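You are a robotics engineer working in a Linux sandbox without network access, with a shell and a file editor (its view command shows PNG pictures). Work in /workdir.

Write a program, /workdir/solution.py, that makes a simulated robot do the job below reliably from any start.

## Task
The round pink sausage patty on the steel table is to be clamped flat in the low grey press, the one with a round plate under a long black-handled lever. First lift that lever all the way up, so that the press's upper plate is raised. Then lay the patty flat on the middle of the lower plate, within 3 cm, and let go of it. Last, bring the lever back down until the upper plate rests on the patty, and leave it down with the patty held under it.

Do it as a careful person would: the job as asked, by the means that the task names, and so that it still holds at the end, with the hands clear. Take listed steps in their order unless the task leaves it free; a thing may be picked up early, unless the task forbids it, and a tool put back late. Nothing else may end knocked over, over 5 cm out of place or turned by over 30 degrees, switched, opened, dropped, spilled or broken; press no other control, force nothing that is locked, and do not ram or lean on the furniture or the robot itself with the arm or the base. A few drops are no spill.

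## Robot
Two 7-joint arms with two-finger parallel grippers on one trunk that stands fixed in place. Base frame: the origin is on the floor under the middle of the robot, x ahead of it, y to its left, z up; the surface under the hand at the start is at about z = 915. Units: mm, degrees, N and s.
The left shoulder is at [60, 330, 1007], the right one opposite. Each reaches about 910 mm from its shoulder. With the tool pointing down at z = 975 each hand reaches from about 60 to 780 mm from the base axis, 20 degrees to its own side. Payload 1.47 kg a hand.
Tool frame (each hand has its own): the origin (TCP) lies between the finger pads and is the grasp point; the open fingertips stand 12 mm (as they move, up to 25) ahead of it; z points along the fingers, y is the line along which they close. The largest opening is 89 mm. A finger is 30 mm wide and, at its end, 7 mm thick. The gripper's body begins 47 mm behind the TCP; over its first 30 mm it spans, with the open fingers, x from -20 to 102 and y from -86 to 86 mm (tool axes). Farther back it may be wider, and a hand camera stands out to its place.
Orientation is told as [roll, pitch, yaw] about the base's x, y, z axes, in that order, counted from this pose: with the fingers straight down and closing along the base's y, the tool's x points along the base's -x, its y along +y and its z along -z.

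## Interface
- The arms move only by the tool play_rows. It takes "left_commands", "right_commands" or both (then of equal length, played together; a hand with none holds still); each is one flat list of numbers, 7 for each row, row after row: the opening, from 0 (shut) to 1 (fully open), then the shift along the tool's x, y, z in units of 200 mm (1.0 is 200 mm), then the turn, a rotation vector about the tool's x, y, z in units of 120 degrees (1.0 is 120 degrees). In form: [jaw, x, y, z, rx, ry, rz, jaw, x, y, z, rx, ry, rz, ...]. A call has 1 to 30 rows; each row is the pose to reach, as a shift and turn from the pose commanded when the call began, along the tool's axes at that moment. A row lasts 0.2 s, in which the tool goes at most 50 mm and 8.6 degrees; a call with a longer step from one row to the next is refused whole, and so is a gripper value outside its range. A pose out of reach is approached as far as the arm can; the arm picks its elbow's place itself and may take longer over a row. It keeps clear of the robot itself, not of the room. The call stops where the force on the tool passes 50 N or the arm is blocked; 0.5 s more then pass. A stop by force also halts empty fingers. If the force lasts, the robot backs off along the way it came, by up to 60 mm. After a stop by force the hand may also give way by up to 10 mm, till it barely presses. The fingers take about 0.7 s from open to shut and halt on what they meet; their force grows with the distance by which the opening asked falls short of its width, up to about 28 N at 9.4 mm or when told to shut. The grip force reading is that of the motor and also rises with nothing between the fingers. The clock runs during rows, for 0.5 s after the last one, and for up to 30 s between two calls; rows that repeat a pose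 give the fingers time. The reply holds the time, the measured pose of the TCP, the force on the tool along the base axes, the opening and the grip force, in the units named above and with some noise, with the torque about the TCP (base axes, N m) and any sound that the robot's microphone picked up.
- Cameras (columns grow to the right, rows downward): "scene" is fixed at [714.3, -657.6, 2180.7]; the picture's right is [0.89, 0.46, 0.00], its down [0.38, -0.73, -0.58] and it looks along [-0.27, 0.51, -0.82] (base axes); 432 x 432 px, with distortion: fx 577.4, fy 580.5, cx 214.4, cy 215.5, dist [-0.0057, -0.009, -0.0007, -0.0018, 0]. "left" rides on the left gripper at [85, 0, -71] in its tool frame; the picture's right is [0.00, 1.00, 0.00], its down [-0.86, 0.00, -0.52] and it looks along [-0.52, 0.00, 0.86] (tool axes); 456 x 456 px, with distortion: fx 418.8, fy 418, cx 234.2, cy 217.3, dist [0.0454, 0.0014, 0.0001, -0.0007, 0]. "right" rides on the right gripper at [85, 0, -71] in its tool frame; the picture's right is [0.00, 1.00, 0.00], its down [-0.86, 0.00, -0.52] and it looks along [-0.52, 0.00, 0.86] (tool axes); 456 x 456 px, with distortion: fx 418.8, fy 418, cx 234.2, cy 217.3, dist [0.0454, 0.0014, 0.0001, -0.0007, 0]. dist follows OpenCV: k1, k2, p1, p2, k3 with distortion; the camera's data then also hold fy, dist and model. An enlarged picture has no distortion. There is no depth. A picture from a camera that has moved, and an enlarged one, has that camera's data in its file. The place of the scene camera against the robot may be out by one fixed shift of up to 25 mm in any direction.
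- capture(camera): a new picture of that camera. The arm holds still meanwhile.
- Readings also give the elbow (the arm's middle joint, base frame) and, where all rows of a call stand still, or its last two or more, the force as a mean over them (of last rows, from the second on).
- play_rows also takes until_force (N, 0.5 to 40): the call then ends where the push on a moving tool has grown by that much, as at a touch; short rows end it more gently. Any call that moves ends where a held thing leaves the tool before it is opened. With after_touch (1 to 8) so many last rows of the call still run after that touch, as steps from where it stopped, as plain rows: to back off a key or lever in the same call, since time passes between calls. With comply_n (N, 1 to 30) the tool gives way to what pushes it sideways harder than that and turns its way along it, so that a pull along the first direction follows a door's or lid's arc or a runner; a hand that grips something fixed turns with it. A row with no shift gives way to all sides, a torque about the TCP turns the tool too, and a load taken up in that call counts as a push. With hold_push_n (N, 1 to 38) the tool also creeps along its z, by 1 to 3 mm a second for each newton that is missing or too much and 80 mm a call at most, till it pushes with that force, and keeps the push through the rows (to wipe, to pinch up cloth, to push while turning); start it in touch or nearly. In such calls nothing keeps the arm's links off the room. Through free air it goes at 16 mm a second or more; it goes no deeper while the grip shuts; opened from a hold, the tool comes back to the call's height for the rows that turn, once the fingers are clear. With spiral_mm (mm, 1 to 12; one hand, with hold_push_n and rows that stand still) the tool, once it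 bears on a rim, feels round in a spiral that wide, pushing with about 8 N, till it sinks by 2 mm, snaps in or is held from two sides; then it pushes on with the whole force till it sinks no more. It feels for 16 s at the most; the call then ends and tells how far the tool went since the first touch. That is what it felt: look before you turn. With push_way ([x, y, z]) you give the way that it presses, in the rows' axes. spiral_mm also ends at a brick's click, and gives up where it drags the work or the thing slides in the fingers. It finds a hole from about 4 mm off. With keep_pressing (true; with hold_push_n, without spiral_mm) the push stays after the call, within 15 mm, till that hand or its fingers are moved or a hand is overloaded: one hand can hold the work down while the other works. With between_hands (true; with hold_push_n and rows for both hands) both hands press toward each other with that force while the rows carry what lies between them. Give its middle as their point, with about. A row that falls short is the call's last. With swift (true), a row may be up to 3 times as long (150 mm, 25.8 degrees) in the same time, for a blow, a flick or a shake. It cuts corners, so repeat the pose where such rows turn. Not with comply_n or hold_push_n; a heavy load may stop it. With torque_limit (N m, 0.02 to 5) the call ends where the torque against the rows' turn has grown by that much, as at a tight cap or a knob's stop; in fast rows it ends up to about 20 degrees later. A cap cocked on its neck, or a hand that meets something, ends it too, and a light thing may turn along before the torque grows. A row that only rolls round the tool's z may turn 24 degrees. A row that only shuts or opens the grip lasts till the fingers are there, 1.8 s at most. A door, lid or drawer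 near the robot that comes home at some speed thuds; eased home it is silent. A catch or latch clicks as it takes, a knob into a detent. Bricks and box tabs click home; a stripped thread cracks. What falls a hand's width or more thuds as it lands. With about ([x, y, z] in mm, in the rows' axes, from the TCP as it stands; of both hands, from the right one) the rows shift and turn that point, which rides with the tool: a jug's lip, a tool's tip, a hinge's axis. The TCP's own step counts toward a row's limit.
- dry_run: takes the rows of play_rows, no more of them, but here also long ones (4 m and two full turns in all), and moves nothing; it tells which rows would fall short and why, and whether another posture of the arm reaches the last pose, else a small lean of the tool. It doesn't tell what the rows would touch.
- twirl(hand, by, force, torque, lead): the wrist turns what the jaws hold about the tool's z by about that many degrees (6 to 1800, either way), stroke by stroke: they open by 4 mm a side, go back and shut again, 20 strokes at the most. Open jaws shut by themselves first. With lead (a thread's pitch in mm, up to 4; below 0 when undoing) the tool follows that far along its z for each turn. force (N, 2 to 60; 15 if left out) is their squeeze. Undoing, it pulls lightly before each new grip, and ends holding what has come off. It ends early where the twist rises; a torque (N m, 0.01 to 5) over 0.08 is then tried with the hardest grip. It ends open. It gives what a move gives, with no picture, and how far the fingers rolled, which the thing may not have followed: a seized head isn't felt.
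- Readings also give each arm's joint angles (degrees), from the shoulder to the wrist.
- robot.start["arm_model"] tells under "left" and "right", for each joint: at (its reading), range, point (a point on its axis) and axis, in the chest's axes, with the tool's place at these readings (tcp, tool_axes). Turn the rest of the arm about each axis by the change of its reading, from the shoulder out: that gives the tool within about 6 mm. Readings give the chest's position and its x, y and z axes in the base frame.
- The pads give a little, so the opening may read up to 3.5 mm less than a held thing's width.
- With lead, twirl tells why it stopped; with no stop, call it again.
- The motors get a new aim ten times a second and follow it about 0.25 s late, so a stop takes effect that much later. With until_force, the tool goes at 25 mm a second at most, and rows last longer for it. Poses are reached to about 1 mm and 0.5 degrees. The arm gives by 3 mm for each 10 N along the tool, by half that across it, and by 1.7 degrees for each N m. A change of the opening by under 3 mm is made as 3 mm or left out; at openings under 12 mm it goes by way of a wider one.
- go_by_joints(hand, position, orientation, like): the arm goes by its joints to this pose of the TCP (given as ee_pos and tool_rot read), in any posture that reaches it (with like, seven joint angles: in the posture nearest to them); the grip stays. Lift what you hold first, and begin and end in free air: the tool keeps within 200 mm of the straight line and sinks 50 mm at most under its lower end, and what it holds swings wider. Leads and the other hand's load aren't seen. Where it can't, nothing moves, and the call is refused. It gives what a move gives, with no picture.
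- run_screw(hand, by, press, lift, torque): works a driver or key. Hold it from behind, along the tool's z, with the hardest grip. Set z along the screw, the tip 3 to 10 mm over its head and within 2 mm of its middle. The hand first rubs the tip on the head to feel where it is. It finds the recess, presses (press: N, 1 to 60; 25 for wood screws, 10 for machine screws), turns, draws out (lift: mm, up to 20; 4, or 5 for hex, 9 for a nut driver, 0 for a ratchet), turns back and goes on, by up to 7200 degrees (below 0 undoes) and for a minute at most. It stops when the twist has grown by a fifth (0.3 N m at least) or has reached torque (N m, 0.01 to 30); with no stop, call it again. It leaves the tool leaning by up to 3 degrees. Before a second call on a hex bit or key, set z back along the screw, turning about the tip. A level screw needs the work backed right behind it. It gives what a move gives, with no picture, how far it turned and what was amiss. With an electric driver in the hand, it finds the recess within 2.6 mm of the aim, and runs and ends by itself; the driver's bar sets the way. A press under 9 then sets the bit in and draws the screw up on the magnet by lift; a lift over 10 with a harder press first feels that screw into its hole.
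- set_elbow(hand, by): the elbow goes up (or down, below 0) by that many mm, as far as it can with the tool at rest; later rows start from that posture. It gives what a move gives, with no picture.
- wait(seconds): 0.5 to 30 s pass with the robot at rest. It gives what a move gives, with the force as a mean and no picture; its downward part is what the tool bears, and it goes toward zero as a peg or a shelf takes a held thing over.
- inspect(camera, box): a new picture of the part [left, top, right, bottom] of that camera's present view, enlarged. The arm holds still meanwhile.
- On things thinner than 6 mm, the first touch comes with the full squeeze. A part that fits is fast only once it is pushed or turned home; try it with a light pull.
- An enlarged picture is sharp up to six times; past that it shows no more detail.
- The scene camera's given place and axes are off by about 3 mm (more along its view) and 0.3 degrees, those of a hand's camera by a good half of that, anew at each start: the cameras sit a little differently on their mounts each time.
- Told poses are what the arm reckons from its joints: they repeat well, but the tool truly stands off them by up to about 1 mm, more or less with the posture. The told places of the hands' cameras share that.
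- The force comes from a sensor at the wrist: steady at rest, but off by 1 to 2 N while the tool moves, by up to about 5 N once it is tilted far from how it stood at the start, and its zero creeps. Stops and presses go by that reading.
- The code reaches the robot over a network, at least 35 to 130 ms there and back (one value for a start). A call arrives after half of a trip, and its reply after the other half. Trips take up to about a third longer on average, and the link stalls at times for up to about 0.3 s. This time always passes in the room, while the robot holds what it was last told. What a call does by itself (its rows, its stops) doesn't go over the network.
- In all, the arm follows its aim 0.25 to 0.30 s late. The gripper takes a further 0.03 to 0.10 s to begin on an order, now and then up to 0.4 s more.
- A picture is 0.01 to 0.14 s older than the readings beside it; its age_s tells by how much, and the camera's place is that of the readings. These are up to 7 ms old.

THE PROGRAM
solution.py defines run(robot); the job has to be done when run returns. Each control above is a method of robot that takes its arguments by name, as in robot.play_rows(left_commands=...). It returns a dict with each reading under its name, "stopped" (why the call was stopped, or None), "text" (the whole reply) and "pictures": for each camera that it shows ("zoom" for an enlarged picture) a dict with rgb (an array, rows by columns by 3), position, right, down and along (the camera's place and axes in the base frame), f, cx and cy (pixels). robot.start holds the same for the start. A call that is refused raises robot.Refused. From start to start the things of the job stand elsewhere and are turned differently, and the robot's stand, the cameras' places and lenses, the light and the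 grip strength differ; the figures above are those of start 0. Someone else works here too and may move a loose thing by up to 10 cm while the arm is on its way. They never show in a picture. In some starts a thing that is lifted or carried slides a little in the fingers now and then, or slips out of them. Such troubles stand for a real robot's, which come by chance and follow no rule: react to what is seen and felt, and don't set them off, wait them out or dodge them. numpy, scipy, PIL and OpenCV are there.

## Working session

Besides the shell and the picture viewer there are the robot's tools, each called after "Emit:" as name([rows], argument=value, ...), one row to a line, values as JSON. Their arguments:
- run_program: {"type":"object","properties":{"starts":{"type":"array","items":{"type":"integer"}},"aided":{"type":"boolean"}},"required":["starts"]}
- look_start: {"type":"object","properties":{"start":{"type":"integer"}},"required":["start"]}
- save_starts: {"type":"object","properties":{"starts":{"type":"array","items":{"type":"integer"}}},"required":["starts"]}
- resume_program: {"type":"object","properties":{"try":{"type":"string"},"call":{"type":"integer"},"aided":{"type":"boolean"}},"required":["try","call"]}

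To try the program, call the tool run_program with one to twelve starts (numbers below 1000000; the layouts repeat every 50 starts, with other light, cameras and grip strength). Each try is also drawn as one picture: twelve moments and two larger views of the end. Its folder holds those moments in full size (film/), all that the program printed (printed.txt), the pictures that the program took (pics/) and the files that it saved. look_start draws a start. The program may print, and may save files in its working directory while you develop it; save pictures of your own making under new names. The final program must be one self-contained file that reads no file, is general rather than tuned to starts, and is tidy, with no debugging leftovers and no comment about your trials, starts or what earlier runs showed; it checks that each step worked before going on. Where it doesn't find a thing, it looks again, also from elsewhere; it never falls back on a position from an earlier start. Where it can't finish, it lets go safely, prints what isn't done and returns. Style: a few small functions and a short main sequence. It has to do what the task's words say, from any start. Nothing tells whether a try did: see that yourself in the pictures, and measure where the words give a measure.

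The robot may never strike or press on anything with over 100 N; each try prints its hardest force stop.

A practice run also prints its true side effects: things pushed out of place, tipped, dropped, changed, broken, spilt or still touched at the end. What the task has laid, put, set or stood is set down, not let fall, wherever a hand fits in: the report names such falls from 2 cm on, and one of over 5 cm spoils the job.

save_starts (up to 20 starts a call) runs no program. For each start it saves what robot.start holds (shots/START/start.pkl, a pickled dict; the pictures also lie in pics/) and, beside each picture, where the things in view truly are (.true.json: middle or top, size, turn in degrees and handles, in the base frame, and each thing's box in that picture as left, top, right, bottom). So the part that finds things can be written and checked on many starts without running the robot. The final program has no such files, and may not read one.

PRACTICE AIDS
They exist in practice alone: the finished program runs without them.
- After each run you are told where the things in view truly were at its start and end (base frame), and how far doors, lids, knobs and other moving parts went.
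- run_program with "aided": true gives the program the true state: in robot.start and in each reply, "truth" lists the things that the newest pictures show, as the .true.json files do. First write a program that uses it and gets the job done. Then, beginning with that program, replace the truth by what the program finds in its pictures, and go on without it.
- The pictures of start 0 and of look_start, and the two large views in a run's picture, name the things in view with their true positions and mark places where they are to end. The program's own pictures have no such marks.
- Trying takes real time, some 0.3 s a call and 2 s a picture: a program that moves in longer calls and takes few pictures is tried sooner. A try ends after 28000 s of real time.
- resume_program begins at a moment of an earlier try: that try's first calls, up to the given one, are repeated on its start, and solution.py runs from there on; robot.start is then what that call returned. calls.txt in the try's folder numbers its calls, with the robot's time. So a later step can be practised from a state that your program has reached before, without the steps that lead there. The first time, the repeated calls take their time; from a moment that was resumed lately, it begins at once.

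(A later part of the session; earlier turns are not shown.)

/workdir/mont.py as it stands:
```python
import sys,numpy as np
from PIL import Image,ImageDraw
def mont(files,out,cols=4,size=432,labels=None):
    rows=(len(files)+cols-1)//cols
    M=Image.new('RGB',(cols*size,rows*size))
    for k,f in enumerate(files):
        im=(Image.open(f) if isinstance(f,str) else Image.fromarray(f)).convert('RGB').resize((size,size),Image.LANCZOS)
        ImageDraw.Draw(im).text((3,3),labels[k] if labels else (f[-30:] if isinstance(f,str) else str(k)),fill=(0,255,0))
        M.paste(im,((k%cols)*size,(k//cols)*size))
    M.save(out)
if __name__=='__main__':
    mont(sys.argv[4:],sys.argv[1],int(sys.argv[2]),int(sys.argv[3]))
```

View /workdir/pics/m2.png

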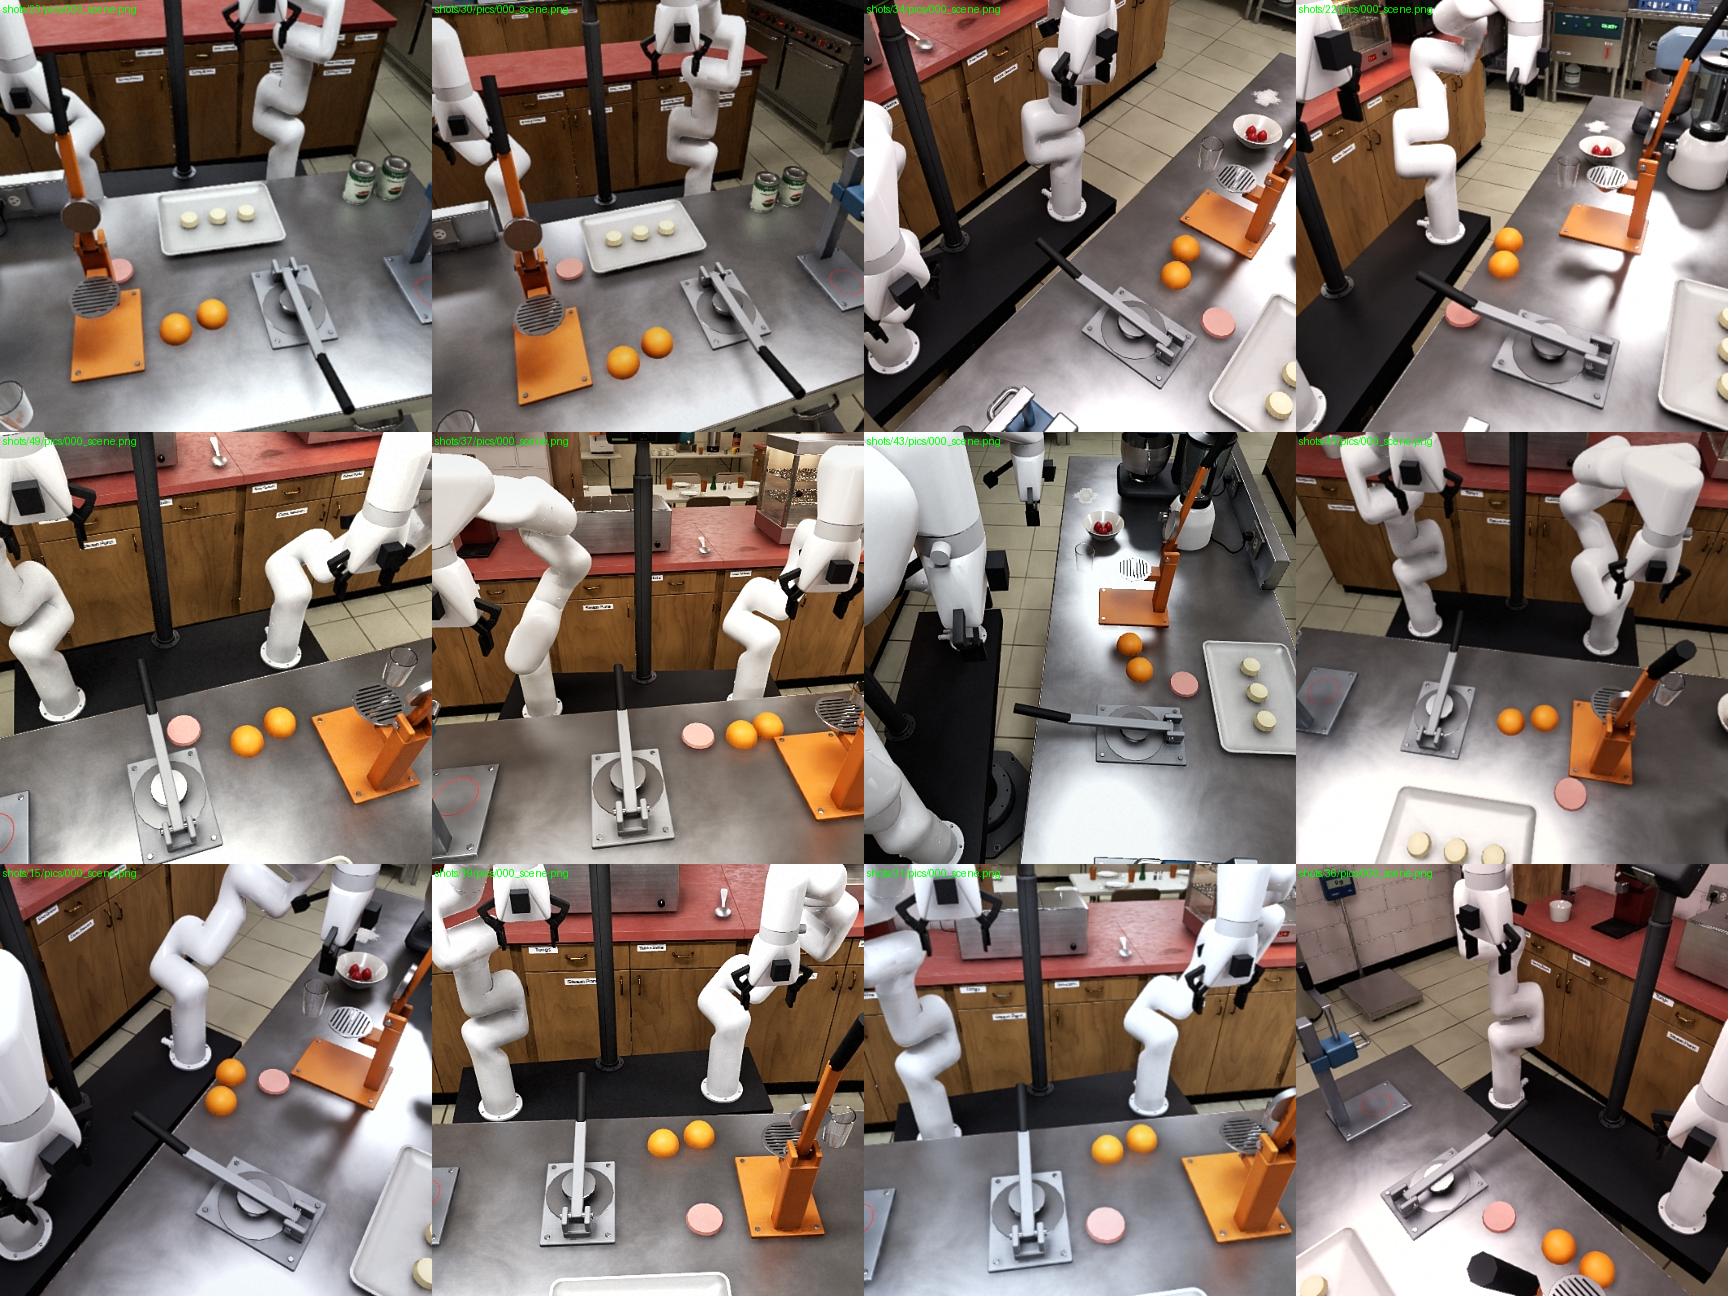

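```bash
mkdir -p /workdir/dev; cd /workdir; cat > dev/lib0.py <<'E'
import numpy as np, pickle, cv2
from scipy.spatial.transform import Rotation as Rot
R0=np.diag([-1.,1.,-1.])
def rpy2R(r): return Rot.from_euler('xyz',r,degrees=True).as_matrix()@R0
def R2rpy(R): return Rot.from_matrix(R@R0).as_euler('xyz',degrees=True)
def rv(v): return Rot.from_rotvec(np.radians(v)).as_matrix()
class Bot:
    def __init__(s,robot):
        s.r=robot; s.last=robot.start; s.jaw={h:robot.start[h+'_opening']/89 for h in('left','right')}
        s.jaw={h:min(1,v+0.002) for h,v in s.jaw.items()}
        s.n=0
    def pose(s,h): return np.array(s.last[h+'_ee_pos'],float),rpy2R(s.last[h+'_tool_rot'])
    def log(s,h,tag=''):
        L=s.last
        print(tag,L['time_s'],h,L[h+'_ee_pos'],L[h+'_tool_rot'],'F',L[h+'_force'],'T',L[h+'_ft_torque'],'op',L[h+'_opening'],L[h+'_grip_force'],'q',L[h+'_joint angles'],L['stopped'])
    def rows(s,h,poses,**kw):
        p0,Ra=s.pose(h); out=[]
        for p,R in poses:
            out+=[s.jaw[h],*(Ra.T@(p-p0)/200),*(np.degrees(Rot.from_matrix(Ra.T@R).as_rotvec())/120)]
        s.last=s.r.play_rows(**{h+'_commands':[float(x) for x in out]},**kw)
        return s.last
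    def move(s,h,p,R=None,step=35,turn=7,**kw):
        p=np.array(p,float)
        while True:
            p0,Ra=s.pose(h)
            if R is None: R=Ra
            w=Rot.from_matrix(Ra.T@R).as_rotvec()
            n=max(1,int(np.ceil(max(np.linalg.norm(p-p0)/step,np.degrees(np.linalg.norm(w))/turn))))
            ps=[(p0+(p-p0)*k/n,Ra@Rot.from_rotvec(w*k/n).as_matrix()) for k in range(1,min(n,30)+1)]
            s.rows(h,ps,**kw); s.log(h,'move')
            if n<=30 or s.last['stopped']: return s.last
    def grip(s,h,mm):
        s.jaw[h]=mm/89; s.rows(h,[s.pose(h)]*3); s.log(h,'grip')
    def snap(s,c,name):
        r=s.r.capture(camera=c); pickle.dump(r,open(name+'.pkl','wb')); return r
    def zoom(s,c,box,name):
        r=s.r.inspect(camera=c,box=[int(b) for b in box]); pickle.dump(r,open(name+'.pkl','wb')); return r
def project(pic,P):
    d=np.atleast_2d(P)-pic['position']
    z=d@pic['along']; x=d@pic['right']/z; y=d@pic['down']/z
    k=pic.get('dist',np.zeros(5)); r2=x*x+y*y
    g=1+k[0]*r2+k[1]*r2*r2
    xd=x*g+2*k[2]*x*y+k[3]*(r2+2*x*x); yd=y*g+k[2]*(r2+2*y*y)+2*k[3]*x*y
    return np.c_[pic['cx']+pic['f']*xd,pic['cy']+pic.get('fy',pic['f'])*yd]
def truth(r,name):
    return [t for t in r['truth'] if t['name']==name][0]
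E
cat > dev/e1.py <<'E'
def run(robot):
    b=Bot(robot)
    print(type(robot.start['truth']),robot.start['truth'])
    sc=robot.start['pictures']['scene']
    u=project(sc,[560,-14,950])[0]
    b.zoom('scene',[u[0]-70,u[1]-70,u[0]+70,u[1]+70],'z1')
    b.move('left',[380,200,1229])
    print(b.last['text']); print(b.last.keys(), b.last['pictures'].keys())
    b.move('left',[400,0,1200]); b.snap('left','a')
    b.move('left',[450,0,1120]); b.snap('left','b')
    b.move('left',[300,0,1150]); b.snap('left','c')
    b.move('left',[420,100,1150],rpy2R([0,0,-60])); b.snap('left','d')
    b.move('left',[400,130,1080],rpy2R([0,-20,-90])); b.snap('left','e')
    b.move('left',[520,130,1060],rpy2R([0,-30,-90])); b.snap('left','f')
    b.snap('right','g')
    b.snap('scene','h')
    b.move('left',[350,200,1229],rpy2R([0,-40,30])); b.snap('left','i')
    b.move('right',[250,-250,1300],rpy2R([0,-35,-20])); b.snap('right','j')
    b.move('right',[300,-200,1250],rpy2R([0,-40,40])); b.snap('right','k')
E
cat dev/lib0.py dev/e1.py > solution.py
```

```text
(no output)
```

Emit:
run_program(starts=[2], aided=true)

```text
start 2: the program ran to its end; ended at 21 s after 22 calls; force stops 0; side effects: none; picture: runs/004_start2/film.png
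truly, at the start (base frame, mm): tortilla press lever middle [481.0, -15.0, 978.0], turned to 95.0 degrees (shut 0.0, open 102.0); sausage patty middle [631.0, 275.0, 921.0], turned -134.0 degrees; tortilla press plate top [565.0, -14.0, 930.0], turned -89.0 degrees; can opener crank middle [602.0, -407.0, 1274.0], turned to 0.0 degrees (shut 0.0, open 360.0); can opener head middle [605.0, -353.0, 1147.0], slid to 0.0 (shut 0.0, open 85.0); orange half middle [484.0, 258.0, 933.0], turned -89.0 degrees; citrus press lever middle [668.0, 408.0, 1294.0], turned to -0.0 degrees (shut 0.0, open 110.0); juice glass middle [415.0, 574.0, 958.0], turned -89.0 degrees; orange half middle [510.0, 172.0, 933.0], turned -89.0 degrees
truly, at the end (base frame, mm): tortilla press lever middle [481.0, -15.0, 978.0], turned to 95.0 degrees (shut 0.0, open 102.0); sausage patty middle [631.0, 275.0, 921.0], turned -134.0 degrees; tortilla press plate top [565.0, -14.0, 930.0], turned -89.0 degrees; orange half middle [484.0, 258.0, 933.0], turned -89.0 degrees; orange half middle [510.0, 172.0, 933.0], turned -89.0 degrees; can opener head middle [605.0, -353.0, 1147.0], slid to 0.0 (shut 0.0, open 85.0); can opener crank middle [602.0, -407.0, 1274.0], turned to 0.0 degrees (shut 0.0, open 360.0); citrus press lever middle [668.0, 408.0, 1294.0], turned to -0.0 degrees (shut 0.0, open 110.0)
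truly, parts that move: tortilla press lever turns from 0 (shut) to 102 (open) degrees: 95 at the start, 95 to 95 on the way, 95 at the end; can opener crank turns from 0 (shut) to 360 (open) degrees: 0 at the start, 0 to 0 on the way, 0 at the end; can opener head slides from 0 (shut) to 85 (open) mm: 0 at the start, 0 to 0 on the way, 0 at the end; citrus press lever turns from 0 (shut) to 110 (open) degrees: -0 at the start, -0 to -0 on the way, -0 at the end; rolling pin drawer slides from 0 (shut) to 338 (open) mm: 0 at the start, 0 to 0 on the way, 0 at the end
pening: 88.8
left_grip_force: 0.0
left_joint angles: [-73.4, -44.0, 45.8, 86.8, 35.7, 121.5, 163.8]
left_elbow: [45.0, 148.9, 1242.9]
right_ee_pos: [327.3, -330.4, 1229.3]
right_tool_rot: [-0.3, -0.1, -0.1]
right_force: [0.0, 0.1, 0.2]
right_ft_torque: [-0.01, -0.01, 0.0]
right_opening: 88.8
right_grip_force: 0.1
right_joint angles: [52.0, -37.6, -25.6, 99.6, -17.1, 114.2, -155.9]
right_elbow: [-9.0, -455.0, 1268.0]
left joints allow a turn about the tool's z of: [360.0, -40.0]
chest position: [0.1, 0.2, 1006.8]
chest axes: [[1.0, 0.0, 0.0], [0.0, 1.0, -0.0001], [0.0, 0.0001, 1.0]]
dict_keys(['stopped', 'text', 'time_s', 'left_ee_pos', 'left_tool_rot', 'left_force', 'left_ft_torque', 'left_opening', 'left_grip_force', 'left_joint angles', 'left_elbow', 'right_ee_pos', 'right_tool_rot', 'right_force', 'right_ft_torque', 'right_opening', 'right_grip_force', 'right_joint angles', 'right_elbow', "left joints allow a turn about the tool's z of", 'chest position', 'chest axes', 'truth', 'pictures']) dict_keys([])
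move 3.8 left [397.9, 27.3, 1203.8] [-0.1, 0.2, 0.2] F [0.0, 0.0, -0.1] T [0.0, 0.0, 0.0] op 88.8 0.1 q [-105.8, -70.3, 29.9, 67.4, 90.4, 152.2, 175.8] None
move 4.8 left [425.5, 13.8, 1156.5] [0.3, -0.1, -0.3] F [0.1, -0.1, 0.1] T [0.01, 0.01, 0.0] op 88.8 0.1 q [-106.5, -78.0, 31.2, 73.3, 94.2, 149.3, 175.4] None
move 6.3 left [300.1, 0.4, 1149.1] [0.2, -0.1, -0.3] F [0.7, 0.1, -0.1] T [-0.02, 0.08, 0.0] op 88.8 0.0 q [-89.7, -85.0, 24.9, 89.4, 79.2, 154.6, 170.5] None
move 8.8 left [420.1, 99.7, 1150.8] [-0.2, 0.0, -60.3] F [0.2, 0.2, -0.1] T [-0.02, 0.02, 0.0] op 88.8 0.1 q [-99.8, -76.1, 38.3, 86.8, 71.9, 140.9, 97.6] None
move 10.6 left [400.0, 129.0, 1079.1] [0.1, -20.0, -90.0] F [-0.2, 0.0, 0.0] T [0.02, -0.01, -0.01] op 88.8 0.1 q [-91.4, -80.5, 43.3, 116.7, 76.4, 136.5, 60.6] None
move 12.1 left [520.8, 130.4, 1061.2] [0.0, -29.9, -89.9] F [0.0, -0.1, -0.2] T [-0.01, 0.01, -0.02] op 88.8 0.1 q [-106.3, -72.2, 59.3, 103.9, 92.8, 130.1, 65.4] None
move 16.5 left [349.2, 200.2, 1228.5] [-0.2, -40.0, 30.2] F [0.2, 0.1, -0.2] T [-0.02, 0.02, -0.01] op 88.8 0.2 q [-97.2, -96.0, 11.6, 113.8, 60.7, 122.0, 165.8] None
move 18.4 right [250.2, -249.9, 1300.1] [0.1, -34.8, -20.0] F [-0.1, -0.1, -0.5] T [0.01, -0.07, 0.02] op 88.8 0.1 q [41.1, -50.2, 8.3, 108.2, -26.4, 105.3, -123.6] None
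move 20.8 right [299.8, -199.5, 1250.3] [-0.5, -40.2, 40.2] F [-0.2, 0.4, 0.2] T [-0.08, 0.01, -0.05] op 88.8 0.0 q [73.1, -67.9, -14.5, 128.1, -28.7, 80.2, -162.1] None
```

```bash
cd /workdir; ls -R runs/004_start2; cat runs/004_start2/calls.txt; head -c 3500 runs/004_start2/printed.txt
```

```text
runs/004_start2:
a.pkl
b.pkl
c.pkl
calls.txt
d.pkl
e.pkl
f.pkl
film
film.png
g.pkl
h.pkl
i.pkl
j.pkl
k.pkl
pics
printed.txt
solution.py
z1.pkl

runs/004_start2/film:
00_0s.png
01_0s.png
02_6s.png
03_6s.png
04_12s.png
05_12s.png
06_12s.png
07_12s.png
08_18s.png
09_18s.png
10_21s.png
11_21s.png

runs/004_start2/pics:
000_left.json
000_left.png
000_right.json
000_right.png
000_scene.json
000_scene.png
001_zoom.json
001_zoom.png
004_left.json
004_left.png
006_left.json
006_left.png
009_left.json
009_left.png
011_left.json
011_left.png
013_left.json
013_left.png
016_left.json
016_left.png
017_right.json
017_right.png
018_scene.json
018_scene.png
020_left.json
020_left.png
023_right.json
023_right.png
025_right.json
025_right.png
1 0.1 s inspect
2 1.7 s play_rows
3 3.8 s play_rows
4 3.8 s capture
5 4.8 s play_rows
6 4.9 s capture
7 6.3 s play_rows
8 6.3 s capture
9 8.8 s play_rows
10 8.8 s capture
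11 10.6 s play_rows
12 10.7 s capture
13 12.1 s play_rows
14 12.1 s capture
15 12.2 s capture
16 12.3 s capture
17 16.5 s play_rows
18 16.5 s capture
19 18.4 s play_rows
20 18.4 s capture
21 20.8 s play_rows
22 20.9 s capture
<class 'list'> [{'name': 'tortilla press lever', 'centre': [481.0, -15.0, 978.0], 'handles': [[338.0, -18.0, 1007.0]], 'moves': 'turns', 'axis': [0.02, -1.0, 0.0], 'pivot': [645.0, -13.0, 962.0], 'now': 95.0, 'shut_open': [0.0, 102.0]}, {'name': 'sausage patty', 'centre': [631.0, 275.0, 921.0], 'size': [78.0, 78.0, 13.0], 'yaw': -134.0, 'tilt': 0, 'foot_top_z': [915.0, 928.0]}, {'name': 'tortilla press plate', 'top': [565.0, -14.0, 930.0], 'size': [90.0, 90.0], 'yaw': -89.0}, {'name': 'can opener crank', 'centre': [602.0, -407.0, 1274.0], 'handles': [[603.0, -443.0, 1305.0]], 'moves': 'turns', 'axis': [0.0, 0.0, -1.0], 'pivot': [601.0, -353.0, 1215.0], 'now': 0.0, 'shut_open': [0.0, 360.0]}, {'name': 'can opener head', 'centre': [605.0, -353.0, 1147.0], 'handles': [[536.0, -354.0, 1150.0]], 'moves': 'slides', 'axis': [0.0, 0.0, -1.0], 'now': 0.0, 'shut_open': [0.0, 85.0]}, {'name': 'orange half', 'centre': [484.0, 258.0, 933.0], 'size': [74.0, 74.0, 37.0], 'yaw': -89.0, 'tilt': 0, 'foot_top_z': [915.0, 952.0]}, {'name': 'citrus press lever', 'centre': [668.0, 408.0, 1294.0], 'handles': [[709.0, 409.0, 1434.0]], 'moves': 'turns', 'axis': [0.02, -1.0, 0.0], 'pivot': [638.0, 407.0, 1132.0], 'now': -0.0, 'shut_open': [0.0, 110.0]}, {'name': 'juice glass', 'centre': [415.0, 574.0, 958.0], 'size': [64.0, 61.0, 85.0], 'yaw': -89.0, 'tilt': 0, 'foot_top_z': [915.0, 1000.0]}, {'name': 'orange half', 'centre': [510.0, 172.0, 933.0], 'size': [74.0, 74.0, 37.0], 'yaw': -89.0, 'tilt': 0, 'foot_top_z': [915.0, 952.0]}]
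move 1.7 left [379.7, 200.0, 1229.2] [0.1, 0.0, 0.0] F [-0.1, 0.5, 0.0] T [-0.06, -0.01, 0.0] op 88.8 0.0 q [-73.4, -44.0, 45.8, 86.8, 35.7, 121.5, 163.8] None
time_s: 1.7
left_ee_pos: [379.7, 200.0, 1229.2]
left_tool_rot: [0.1, 0.0, 0.0]
left_force: [-0.1, 0.5, 0.0]
left_ft_torque: [-0.06, -0.01, 0.0]
left_opening: 88.8
left_grip_force: 0.0
left_joint angles: [-73.4, -44.0, 45.8, 86.8, 35.7, 121.5, 163.8]
left_elbow: [45.0, 148.9, 1242.9]
right_ee_pos: [327.3, -330.4, 1229.3]
right_tool_rot: [-0.3, -0.1, -0.1]
right_force: [0.0, 0.1, 0.2]
right_ft_torque: [-0.01, -0.01, 0.0]
right_opening: 88.8
right_grip_force: 0.1
right_joint angles: [52.0, -37.6, -25.6, 99.6, -17.1, 114.2, -155.9]
right_elbow: [-9.0, -455.0, 1268.0]
left joints allow a turn about the tool's z of: [360.0, -40.0]
chest position: [0.1, 0.2, 1006.8]
chest axes: [[1.0, 0.0, 0.0], [0.0, 1.0, -0.0001], [0.0, 0.0001, 1.0]]
dict_keys(['stopped', 'text', 'time_s', 'left_ee_pos', 'left_tool_rot', 'left_force', 'left_ft_torque', 'left_opening', 'left_grip_force', 'left_joint angles', 'left_elbow', 'right_ee_pos', 'right_tool_rot', 'right_force', 'right_ft_torque', 'right_opening', 'right_grip_force', 'right_joint angles', 'right_elbow', "left joints allow a turn about the tool's z of", 'chest position', 'chest axes', 'truth', 'pictures']) dict_keys([])
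move 3.8 left [397.9, 27.3, 1203.8] [-0.1, 0.2, 0.2] F [0.0, 0.0, -0.1] T [0.0, 0.0, 0.0] op 88.8 0.1 q [-105.8, -70.3, 29.9, 67.4, 90.4, 152.2, 175.8] None
move 4.8 left [425.5, 13.8, 1156.5] [0.3, -0.1, -0.3] F [0.1, -0.1, 0.1] T [0.01, 0.01, 0.0] op 88.8 0.1 q [-106.5, -78.0, 31.2, 73.3, 94.2, 149.3, 175.4] None
move 6.3 left [300.1, 0.4, 1149.1] [0.2, -0.1, -0.3] F [0.7, 0.1, -0.1] T [-0.02, 0.08, 0.0] op 88.8 0.0 q [-89.7, -85.0, 24.9, 89.4, 79.2, 154.6, 170.5] None
move 8.8 left [420.1, 99.7, 1150.8] [-0.2, 0.0, -60.3] F [0.2, 0.2, -0.1] T [-0.02, 0.02, 0.0] op 88.8 0.1 q [-99.8, -76.1, 38.3, 86.8, 71.9, 140.9, 97.6] None
```

View /workdir/runs/004_start2/film.png

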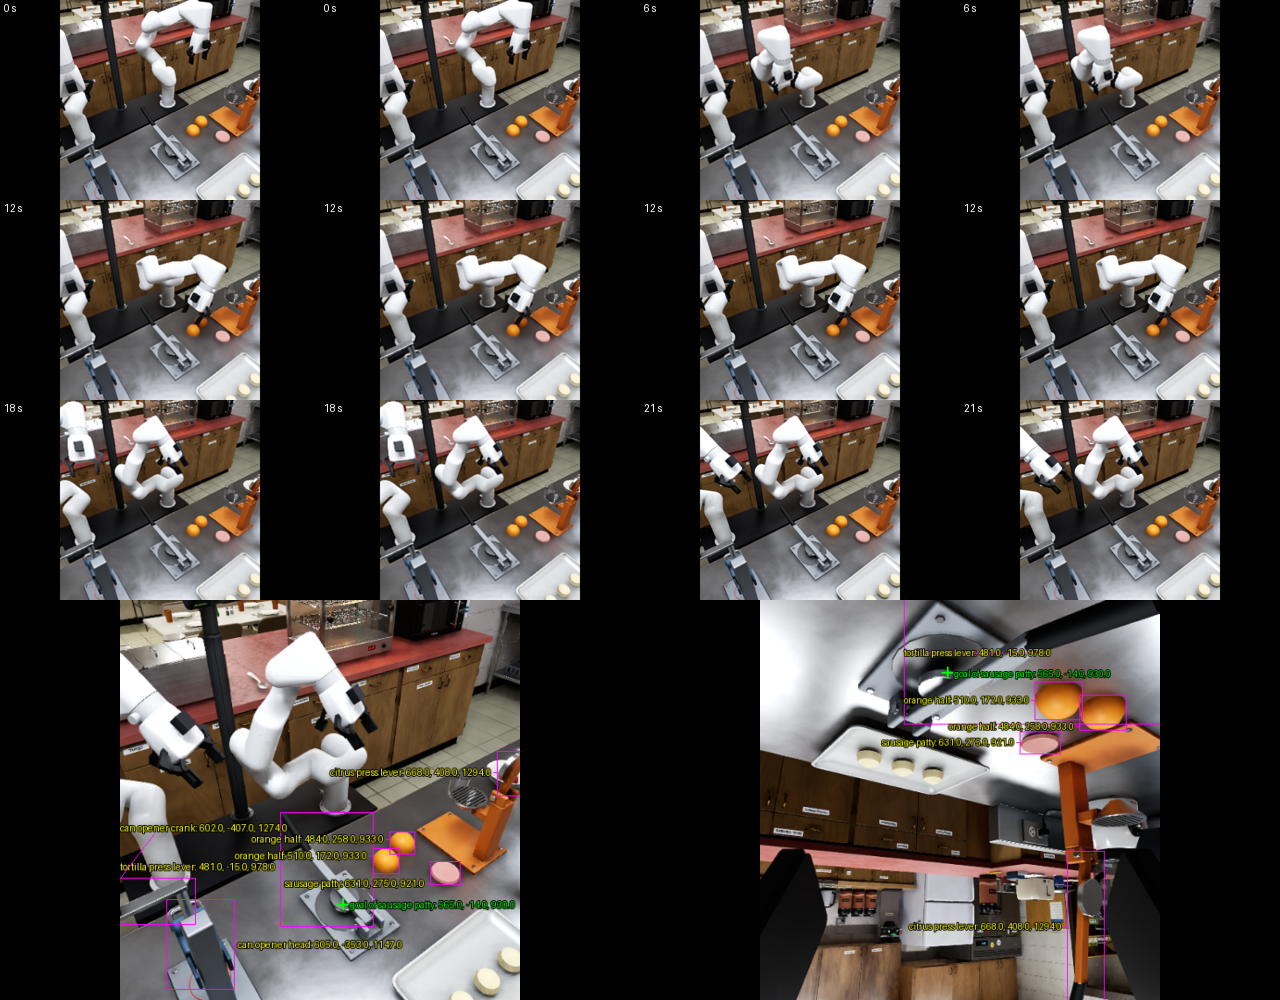

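```bash
cd /workdir; R=runs/004_start2/pics; python3 mont.py pics/m3.png 3 600 $R/001_zoom.png $R/004_left.png $R/006_left.png $R/009_left.png $R/011_left.png $R/013_left.png $R/016_left.png $R/020_left.png $R/023_right.png; cat $R/001_zoom.json
```

```text
{"position": [996.3, -393.4, 1714.4], "right": [0.559, 0.8292, 0.0], "down": [0.5134, -0.3461, -0.7853], "along": [-0.6511, 0.439, -0.6191], "f": 1268.5, "cx": 120.8, "cy": -119.9, "age_s": 0.038}
```

View /workdir/pics/m3.png

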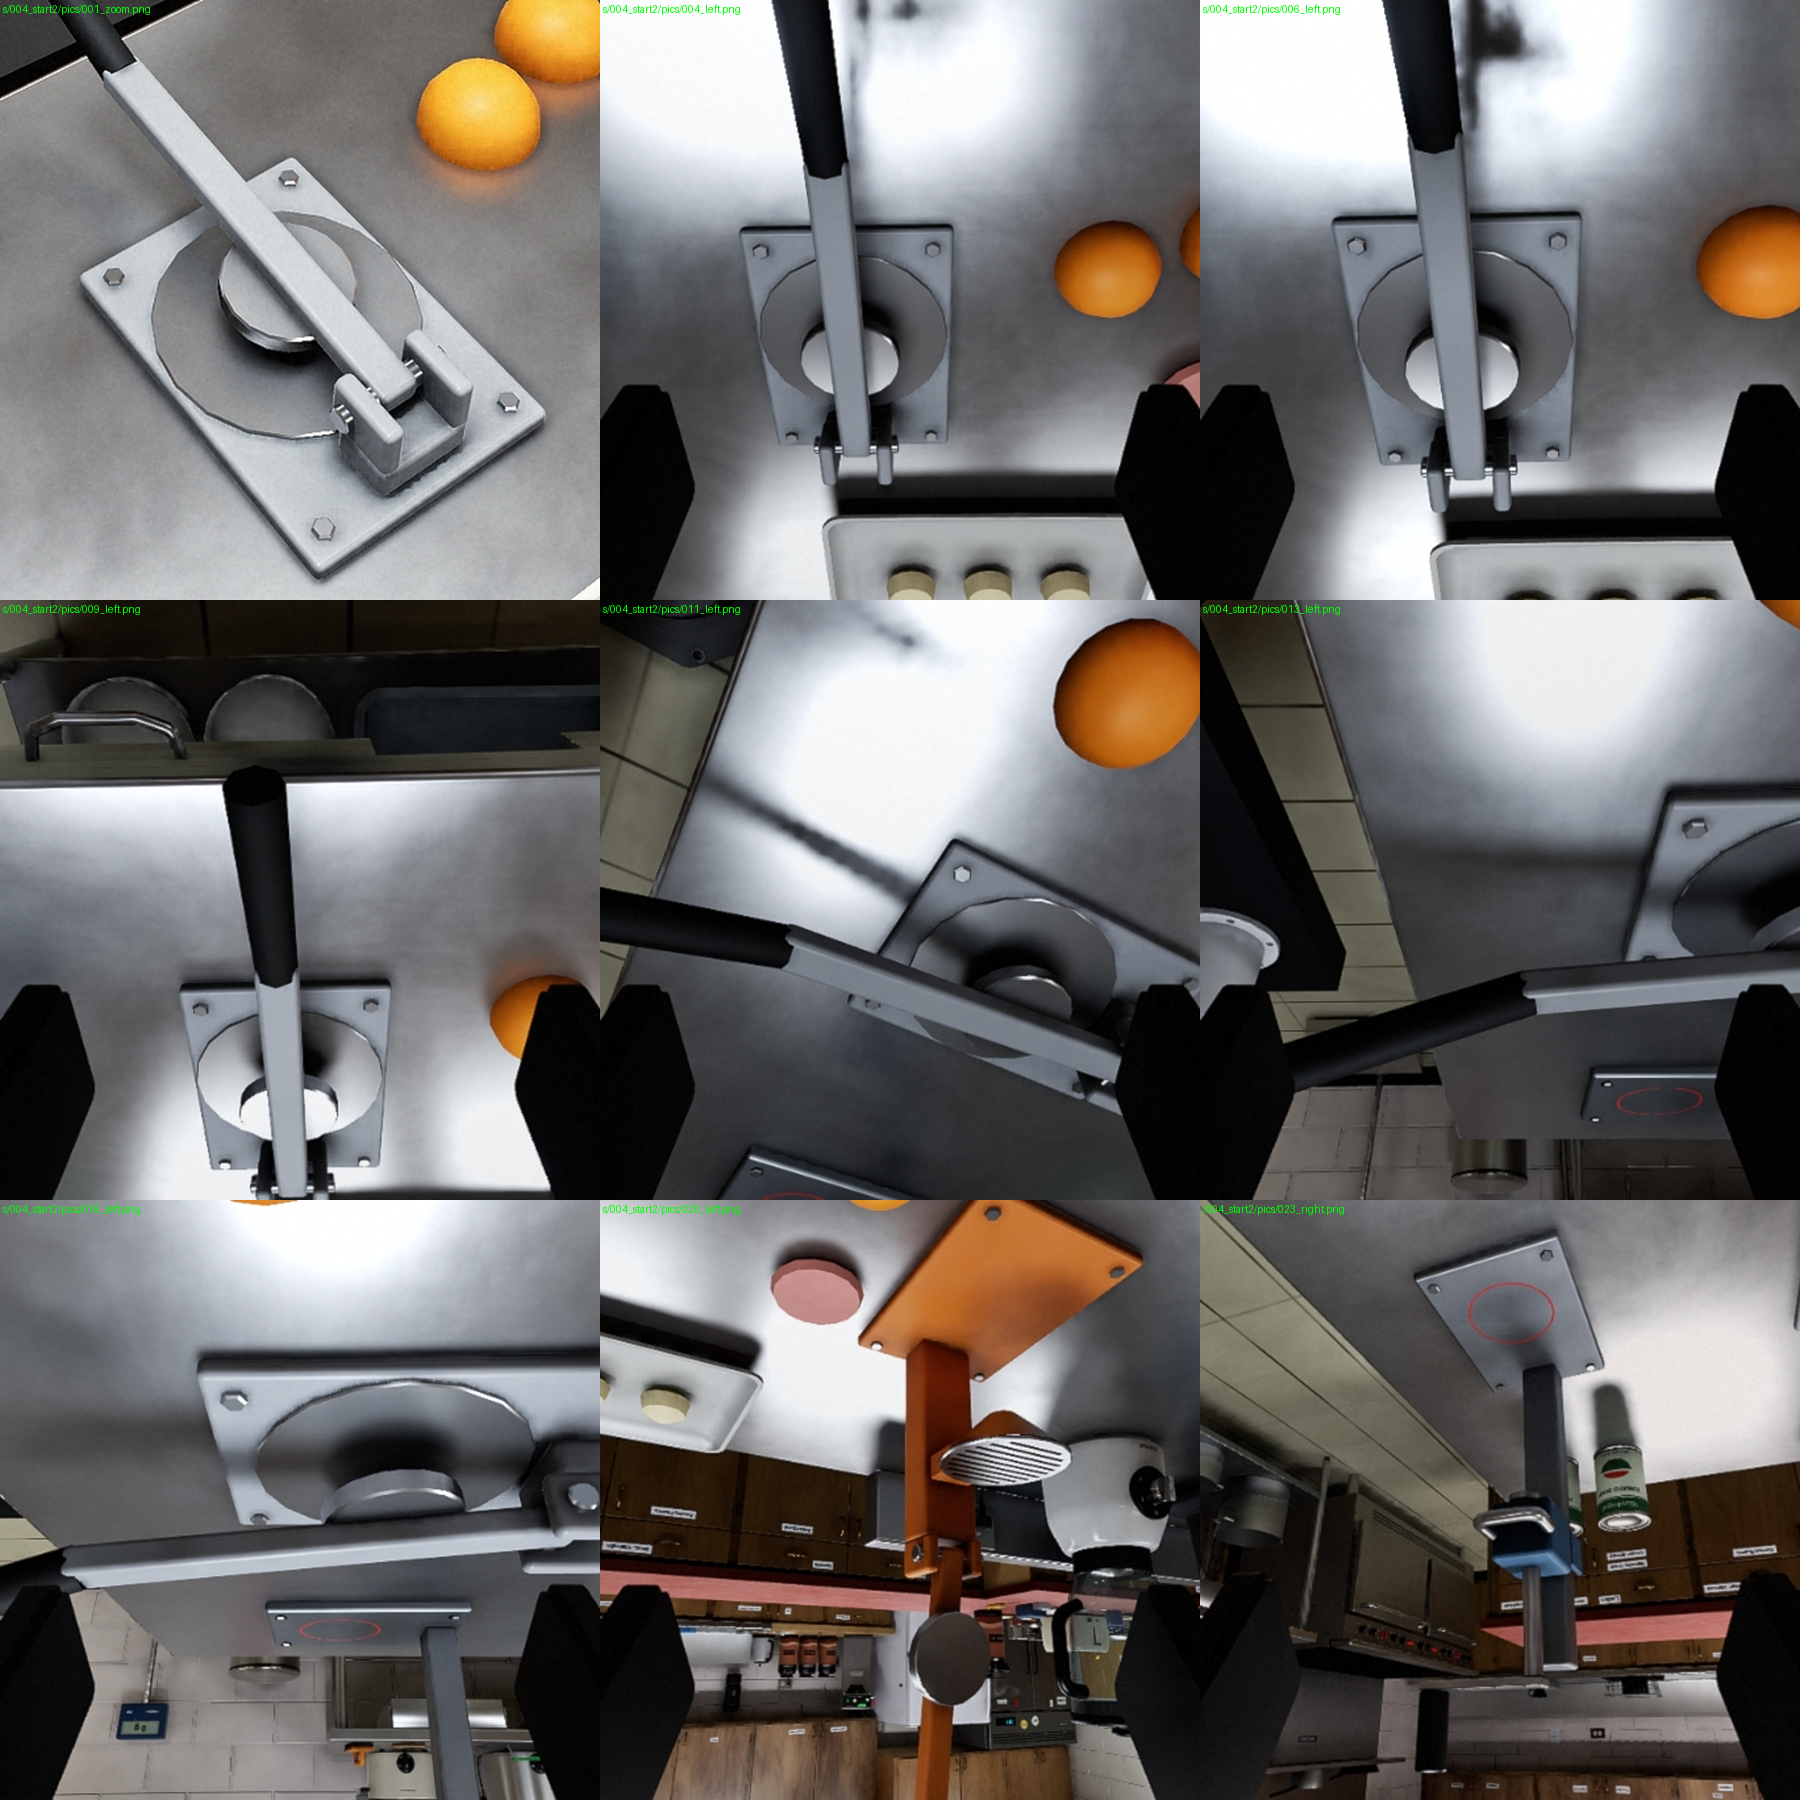

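```bash
cd /workdir; cat > dev/tri.py <<'E'
import sys; sys.path.insert(0,'/workdir/dev')
from lib0 import *
import json
from PIL import Image
def load(f):
    p=json.load(open(f.replace('.png','.json')))
    p={k:(np.array(v,float) if isinstance(v,list) else v) for k,v in p.items()}
    p['rgb']=np.array(Image.open(f).convert('RGB')); return p
def ray(pic,uv):
    K=np.array([[pic['f'],0,pic['cx']],[0,pic.get('fy',pic['f']),pic['cy']],[0,0,1]])
    n=cv2.undistortPoints(np.array(uv,float).reshape(-1,1,2),K,np.array(pic.get('dist',np.zeros(5)),float)).reshape(-1,2)
    d=n[:,:1]*pic['right']+n[:,1:]*pic['down']+pic['along']
    return d/np.linalg.norm(d,axis=1)[:,None]
def tri(obs):
    A=np.zeros((3,3));b=np.zeros(3);L=[]
    for p,uv in obs:
        d=ray(p,uv)[0];M=np.eye(3)-np.outer(d,d);A+=M;b+=M@p['position'];L.append((M,p['position']))
    X=np.linalg.solve(A,b)
    return X,max(np.linalg.norm(M@(X-o)) for M,o in L)
def onz(p,uv,z):
    d=ray(p,uv); return p['position']+d*((z-p['position'][2])/d[:,2:])
E
cat > dev/t1.py <<'E'
from tri import *
R='/workdir/runs/004_start2/pics/'
P=[load(R+n+'.png') for n in '001_zoom 004_left 006_left 009_left 011_left 013_left 016_left 020_left 023_right'.split()]
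print([p['rgb'].shape for p in P])
def o(x,y):
    k=int(y//600)*3+int(x//600); p=P[k]; s=p['rgb'].shape[0]/600
    return p,[(x%600+.5)*s-.5,(y%600+.5)*s-.5]
piv=np.array([645,-13,0]); a=np.arctan2(-5,-307); U=np.array([np.cos(a),np.sin(a),0]); V=np.cross([0,0,1],U)
def loc(X): return np.round([(X-piv)@U,(X-piv)@V,X[2]],1)
for n,ob in dict(boltFL=[(290,178),(933,249),(1558,241),(371,1005),(962,874),(1694,828),(234,1400)],
 boltFR=[(113,276),(761,250),(1357,245),(200,1009),(873,1004),(259,1519)],
 boltBL=[(509,402),(931,435),(1552,453),(363,1162),(1190,985)],
 boltBR=[(323,529),(792,437),(1395,456),(224,1164)],
 cornerFL=[(291,158),(953,228),(1581,215),(390,983),(956,843),(1670,798),(199,1368)],
 cornerFR=[(80,272),(740,231),(1333,221),(181,989)],
 jointtop=[(119,72),(825,178),(1434,153),(277,987),(793,948),(1528,995),(68,1565)],
 pinL=[(441,348),(897,448),(1516,468),(333,1185),(581,1497)],
 pinR=[(340,418),(815,447),(1421,468),(251,1187)],
 cheekL=[(464,388),(886,483),(1503,508)],cheekR=[(394,441),(829,483),(1439,510)],
).items():
    X,e=tri([o(*q) for q in ob]); X2,e2=tri([o(*q) for q in ob[1:]]); print(n,loc(X),round(e,1),loc(X2),round(e2,1))
print('corner back',loc(onz(*o(545,415),927)[0]),loc(onz(*o(319,572),927)[0]),loc(onz(*o(291,158),927)[0]),loc(onz(*o(80,272),927)[0]))
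print('lower',[loc(onz(*o(*q),930)[0]) for q in [(1357,330),(1574,330),(1490,252),(413,1381)]])
print('tip',loc(onz(*o(254,786),1018)[0]))
print('table edge',loc(onz(*o(100,783),915)[0]),loc(onz(*o(500,775),915)[0]))
E
cd dev; python3 t1.py
```

```text
[(432, 432, 3), (456, 456, 3), (456, 456, 3), (456, 456, 3), (456, 456, 3), (456, 456, 3), (456, 456, 3), (456, 456, 3), (456, 456, 3)]
boltFL [157.2 -60.2 931.2] 9.6 [154.5 -60.5 928.3] 0.8
boltFR [157.7  60.7 931.9] 9.7 [154.9  60.7 929. ] 1.1
boltBL [-18.5 -59.3 936.5] 5.5 [-28.2 -60.  929. ] 1.2
boltBR [-17.8  60.8 936.2] 5.7 [-26.4  61.  930.2] 1.0
cornerFL [170.7 -73.9 925.3] 11.5 [167.7 -74.3 921.8] 1.4
cornerFR [174.9  72.9 932.7] 7.0 [168.6  73.8 924.1] 0.4
jointtop [2.338e+02 1.000e-01 9.882e+02] 13.6 [231.6  -1.6 986.9] 8.5
pinL [  5.5 -32.2 969.4] 7.2 [ -1.6 -31.9 964.7] 2.4
pinR [  8.   33.1 971.3] 4.9 [  2.2  32.6 967.6] 0.7
cheekL [-18.6 -20.9 983.5] 5.1 [-44.6 -21.9 964.6] 0.2
cheekR [-20.9  23.8 981.5] 5.9 [-29.   22.4 976.8] 0.3
corner back [-27.8 -69.5 927. ] [-27.8  77.7 927. ] [181.2 -69.2 927. ] [182.9  76.3 927. ]
lower [array([ 93.2,  70.4, 930. ]), array([ 89.3, -72.7, 930. ]), array([149.1, -19.3, 930. ]), array([ 78.5, -74.9, 930. ])]
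tip [ 354.3    1.2 1018. ]
table edge [318.5 100.6 915. ] [ 317.9 -129.4  915. ]
```

```bash
cd /workdir; cat > dev/kin.py <<'E'
class Arm:
    def __init__(s,start,h):
        m=start['arm_model'][h]; C=np.array(start['chest axes'],float).T; c=np.array(start['chest position'],float)
        s.at=np.array(m['at']); s.rng=np.array(m['range'])
        s.pt=np.array(m['point'])@C.T+c; s.ax=np.array(m['axis'])@C.T; s.ax/=np.linalg.norm(s.ax,axis=1)[:,None]
        s.tcp=C@np.array(m['tcp'])+c; s.R=C@np.array(m['tool_axes']).T
        s.K=np.array([np.cross(np.eye(3),a) for a in s.ax])
    def fk(s,q):
        q=np.atleast_2d(q); d=np.radians(q-s.at); n=len(q)
        R=np.tile(np.eye(3),(n,1,1)); t=np.zeros((n,3)); P=[];A=[];F=[]
        for j in range(7):
            P.append(R@s.pt[j]+t); A.append(R@s.ax[j])
            Rj=np.eye(3)+np.sin(d[:,j])[:,None,None]*s.K[j]+(1-np.cos(d[:,j]))[:,None,None]*(s.K[j]@s.K[j])
            R=R@Rj; t=P[-1]-R@s.pt[j]; F.append((R,t))
        return R@s.tcp+t,R@s.R,np.stack(P,1),np.stack(A,1),F
    def ik(s,q,p,R,it=40,margin=3):
        q=np.atleast_2d(np.array(q,float)).copy()
        for _ in range(it):
            pp,RR,P,A,_=s.fk(q)
            e=np.c_[(p-pp)/300,Rot.from_matrix(R@RR.transpose(0,2,1)).as_rotvec()]
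            J=np.concatenate([np.cross(A,pp[:,None]-P)/300,A],2).transpose(0,2,1)
            dq=(J.transpose(0,2,1)@np.linalg.solve(J@J.transpose(0,2,1)+1e-3*np.eye(6),e[...,None]))[...,0]
            dq/=np.maximum(1,np.abs(dq).max(1)/0.4)[:,None]
            q=np.clip(q+np.degrees(dq),s.rng[:,0]+margin,s.rng[:,1]-margin)
        return q,np.linalg.norm(e,axis=1)*300
E
cat > dev/t2.py <<'E'
from tri import *
exec(open('kin.py').read())
np.set_printoptions(suppress=True,precision=1,linewidth=160)
s=pickle.load(open('/workdir/shots/2/start.pkl','rb'))
A=Arm(s,'left')
print(A.fk(np.zeros(7))[:4])
print(Arm(s,'right').fk(np.zeros(7))[:4])
q=A.at
for p,r,qq in [([379.7,200,1229.2],[0,0,0],[-73.4, -44.0, 45.8, 86.8, 35.7, 121.5, 163.8]),
 ([397.9, 27.3, 1203.8],[0,0,0],[-105.8, -70.3, 29.9, 67.4, 90.4, 152.2, 175.8]),
 ([425.5, 13.8, 1156.5],[0,0,0],[-106.5, -78.0, 31.2, 73.3, 94.2, 149.3, 175.4]),
 ([300.1, 0.4, 1149.1],[0,0,0],[-89.7, -85.0, 24.9, 89.4, 79.2, 154.6, 170.5]),
 ([420.1, 99.7, 1150.8],[0,0,-60.3],[-99.8, -76.1, 38.3, 86.8, 71.9, 140.9, 97.6]),
 ([400.0, 129.0, 1079.1],[0.1, -20.0, -90.0],[-91.4, -80.5, 43.3, 116.7, 76.4, 136.5, 60.6]),
 ([520.8, 130.4, 1061.2],[0.0, -29.9, -89.9],[-106.3, -72.2, 59.3, 103.9, 92.8, 130.1, 65.4]),
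 ([349.2, 200.2, 1228.5],[-0.2, -40.0, 30.2],[-97.2, -96.0, 11.6, 113.8, 60.7, 122.0, 165.8])]:
    p0,Ra=A.fk(q)[:2];p0=p0[0];Ra=Ra[0];w=Rot.from_matrix(Ra.T@rpy2R(r)).as_rotvec(); x=q
    for k in np.linspace(0,1,21)[1:]:
        x,e=A.ik(x,p0+(np.array(p)-p0)*k,Ra@Rot.from_rotvec(w*k).as_matrix(),4,0)
    print(x[0],e,x[0]-qq,'fkerr',A.fk(qq)[0][0]-p); q=np.array(qq)
for i in range(50):
    try: s=pickle.load(open(f'/workdir/shots/{i}/start.pkl','rb'))
    except: continue
    if i<12 or i in(23,30): print(i,s['left_joint angles'],s['right_joint angles'],s['chest position'])
E
cd dev; python3 t2.py
```

```text
(array([[ -40.7,  330. , 1889.1]]), array([[[-1.,  0.,  0.],
        [-0., -1., -0.],
        [ 0., -0.,  1.]]]), array([[[  60.1,  330.1, 1006.8],
        [  60.1,  330.1, 1006.8],
        [  60.1,  330.1, 1299.8],
        [ 112.7,  330.1, 1299.8],
        [  35.2,  330.1, 1642.3],
        [  35.2,  330.1, 1642.3],
        [ -40.7,  330.1, 1739.3]]]), array([[[ 0.,  0., -1.],
        [ 0.,  1.,  0.],
        [-0.,  0., -1.],
        [-0.,  1.,  0.],
        [-0.,  0., -1.],
        [-0.,  1.,  0.],
        [-0.,  0., -1.]]]))
(array([[ -40.8, -330. , 1889.2]]), array([[[-1.,  0.,  0.],
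        [-0., -1.,  0.],
        [ 0.,  0.,  1.]]]), array([[[  60.1, -329.9, 1006.8],
        [  60.1, -329.9, 1006.8],
        [  60.1, -329.9, 1299.7],
        [ 112.6, -330. , 1299.8],
        [  35.1, -330. , 1642.3],
        [  35.1, -330. , 1642.3],
        [ -40.8, -330. , 1739.4]]]), array([[[ 0.,  0.,  1.],
        [-0.,  1.,  0.],
        [ 0., -0.,  1.],
        [-0.,  1.,  0.],
        [ 0., -0.,  1.],
        [-0.,  1., -0.],
        [ 0.,  0.,  1.]]]))
[-61.9 -36.6  46.   88.   28.6 116.2 171.4] [0.] [11.5  7.4  0.2  1.2 -7.1 -5.3  7.6] fkerr [0.3 0.1 0.1]
[-89.8 -58.7  49.8  68.9  66.3 134.6 175. ] [26.1] [ 16.   11.6  19.9   1.5 -24.1 -17.6  -0.8] fkerr [-0.   0.3 -0.1]
[-105.3  -77.3   32.9   73.4   92.4  148.   175. ] [3.4] [ 1.2  0.7  1.7  0.1 -1.8 -1.3 -0.4] fkerr [0.2 0.2 0.4]
[-94.2 -86.7  20.8  89.1  83.2 159.1 169.8] [0.] [-4.5 -1.7 -4.1 -0.3  4.   4.5 -0.7] fkerr [-0.3  0.3 -0. ]
[-100.1  -76.4   37.9   86.9   72.1  141.1   97.5] [0.] [-0.3 -0.3 -0.4  0.1  0.2  0.2 -0.1] fkerr [-0.1 -0.5 -0.2]
[-91.2 -80.4  43.4 116.7  76.4 136.3  60.7] [0.] [ 0.2  0.1  0.1  0.  -0.  -0.2  0.1] fkerr [ 0.   0.4 -0.2]
[-106.1  -72.    59.3  103.9   92.7  129.9   65.4] [0.] [ 0.2  0.2  0.  -0.  -0.1 -0.2  0. ] fkerr [ 0.1  0.8 -0.5]
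[-96.9 -95.9  11.7 113.8  60.5 121.8 165.9] [0.] [ 0.3  0.1  0.1 -0.  -0.2 -0.2  0.1] fkerr [ 0.3  0.4 -0.1]
0 [106.3, -46.3, -49.8, 81.1, -42.0, 124.7, -140.0] [-61.6, -40.5, 28.9, 99.1, 20.5, 116.3, 150.5] [0.1, -0.0, 1007.1]
1 [53.6, -38.1, -26.3, 99.5, -17.5, 114.5, -155.0] [33.1, -0.9, 4.1, 38.0, 0.1, 142.8, -142.7] [0.2, -0.0, 1007.1]
2 [-58.3, -39.5, 27.8, 99.3, 19.3, 115.6, 152.4] [52.0, -37.5, -25.6, 99.6, -17.1, 114.2, -155.9] [0.1, 0.1, 1006.8]
3 [106.5, -46.3, -49.8, 81.1, -42.1, 124.5, -140.1] [-61.6, -40.5, 28.8, 99.1, 20.5, 116.3, 150.5] [0.0, -0.1, 1007.0]
4 [70.9, -44.2, -31.1, 98.4, -24.3, 118.9, -144.7] [28.3, 1.0, 10.1, 35.3, -0.3, 143.6, -141.9] [-0.2, -0.0, 1006.9]
5 [-68.2, -43.0, 30.6, 98.6, 23.1, 118.1, 146.5] [45.2, -7.2, -7.2, 45.6, -1.5, 141.5, -143.1] [-0.1, -0.0, 1007.0]
6 [82.8, -29.0, -52.7, 83.7, -24.5, 112.8, -156.1] [-66.5, -42.4, 30.2, 98.9, 22.3, 117.6, 147.6] [-0.0, -0.0, 1006.9]
7 [103.3, -32.9, -53.2, 83.3, -28.7, 114.9, -138.0] [60.8, -40.3, -28.7, 99.1, -20.2, 116.1, -151.0] [0.1, -0.1, 1007.1]
8 [104.8, -45.0, -50.3, 81.3, -40.8, 123.6, -141.1] [41.1, 7.2, -2.8, 26.3, 0.7, 146.4, -141.2] [-0.1, -0.0, 1007.0]
9 [-68.0, -43.1, 30.5, 98.6, 23.1, 118.0, 146.6] [45.2, -7.3, -7.2, 45.7, -1.5, 141.5, -143.1] [-0.0, -0.1, 1007.0]
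10 [-66.1, -42.2, 30.1, 98.9, 22.3, 117.5, 147.8] [-61.6, -40.6, 28.8, 99.0, 20.5, 116.3, 150.5] [-0.1, 0.2, 1007.1]
11 [-55.1, -38.5, 26.7, 99.4, 18.0, 114.9, 154.3] [84.0, -49.8, -32.6, 97.3, -29.7, 123.8, -136.0] [-0.1, 0.0, 1006.9]
23 [51.7, -6.1, -12.4, 44.3, -2.2, 141.8, -142.1] [65.1, -41.8, -29.8, 98.8, -21.9, 117.2, -148.4] [-0.1, -0.0, 1006.8]
30 [31.0, -1.8, 5.5, 39.2, 0.4, 142.6, -143.0] [65.1, -41.9, -29.9, 98.7, -21.8, 117.2, -148.5] [-0.1, -0.1, 1007.0]
```

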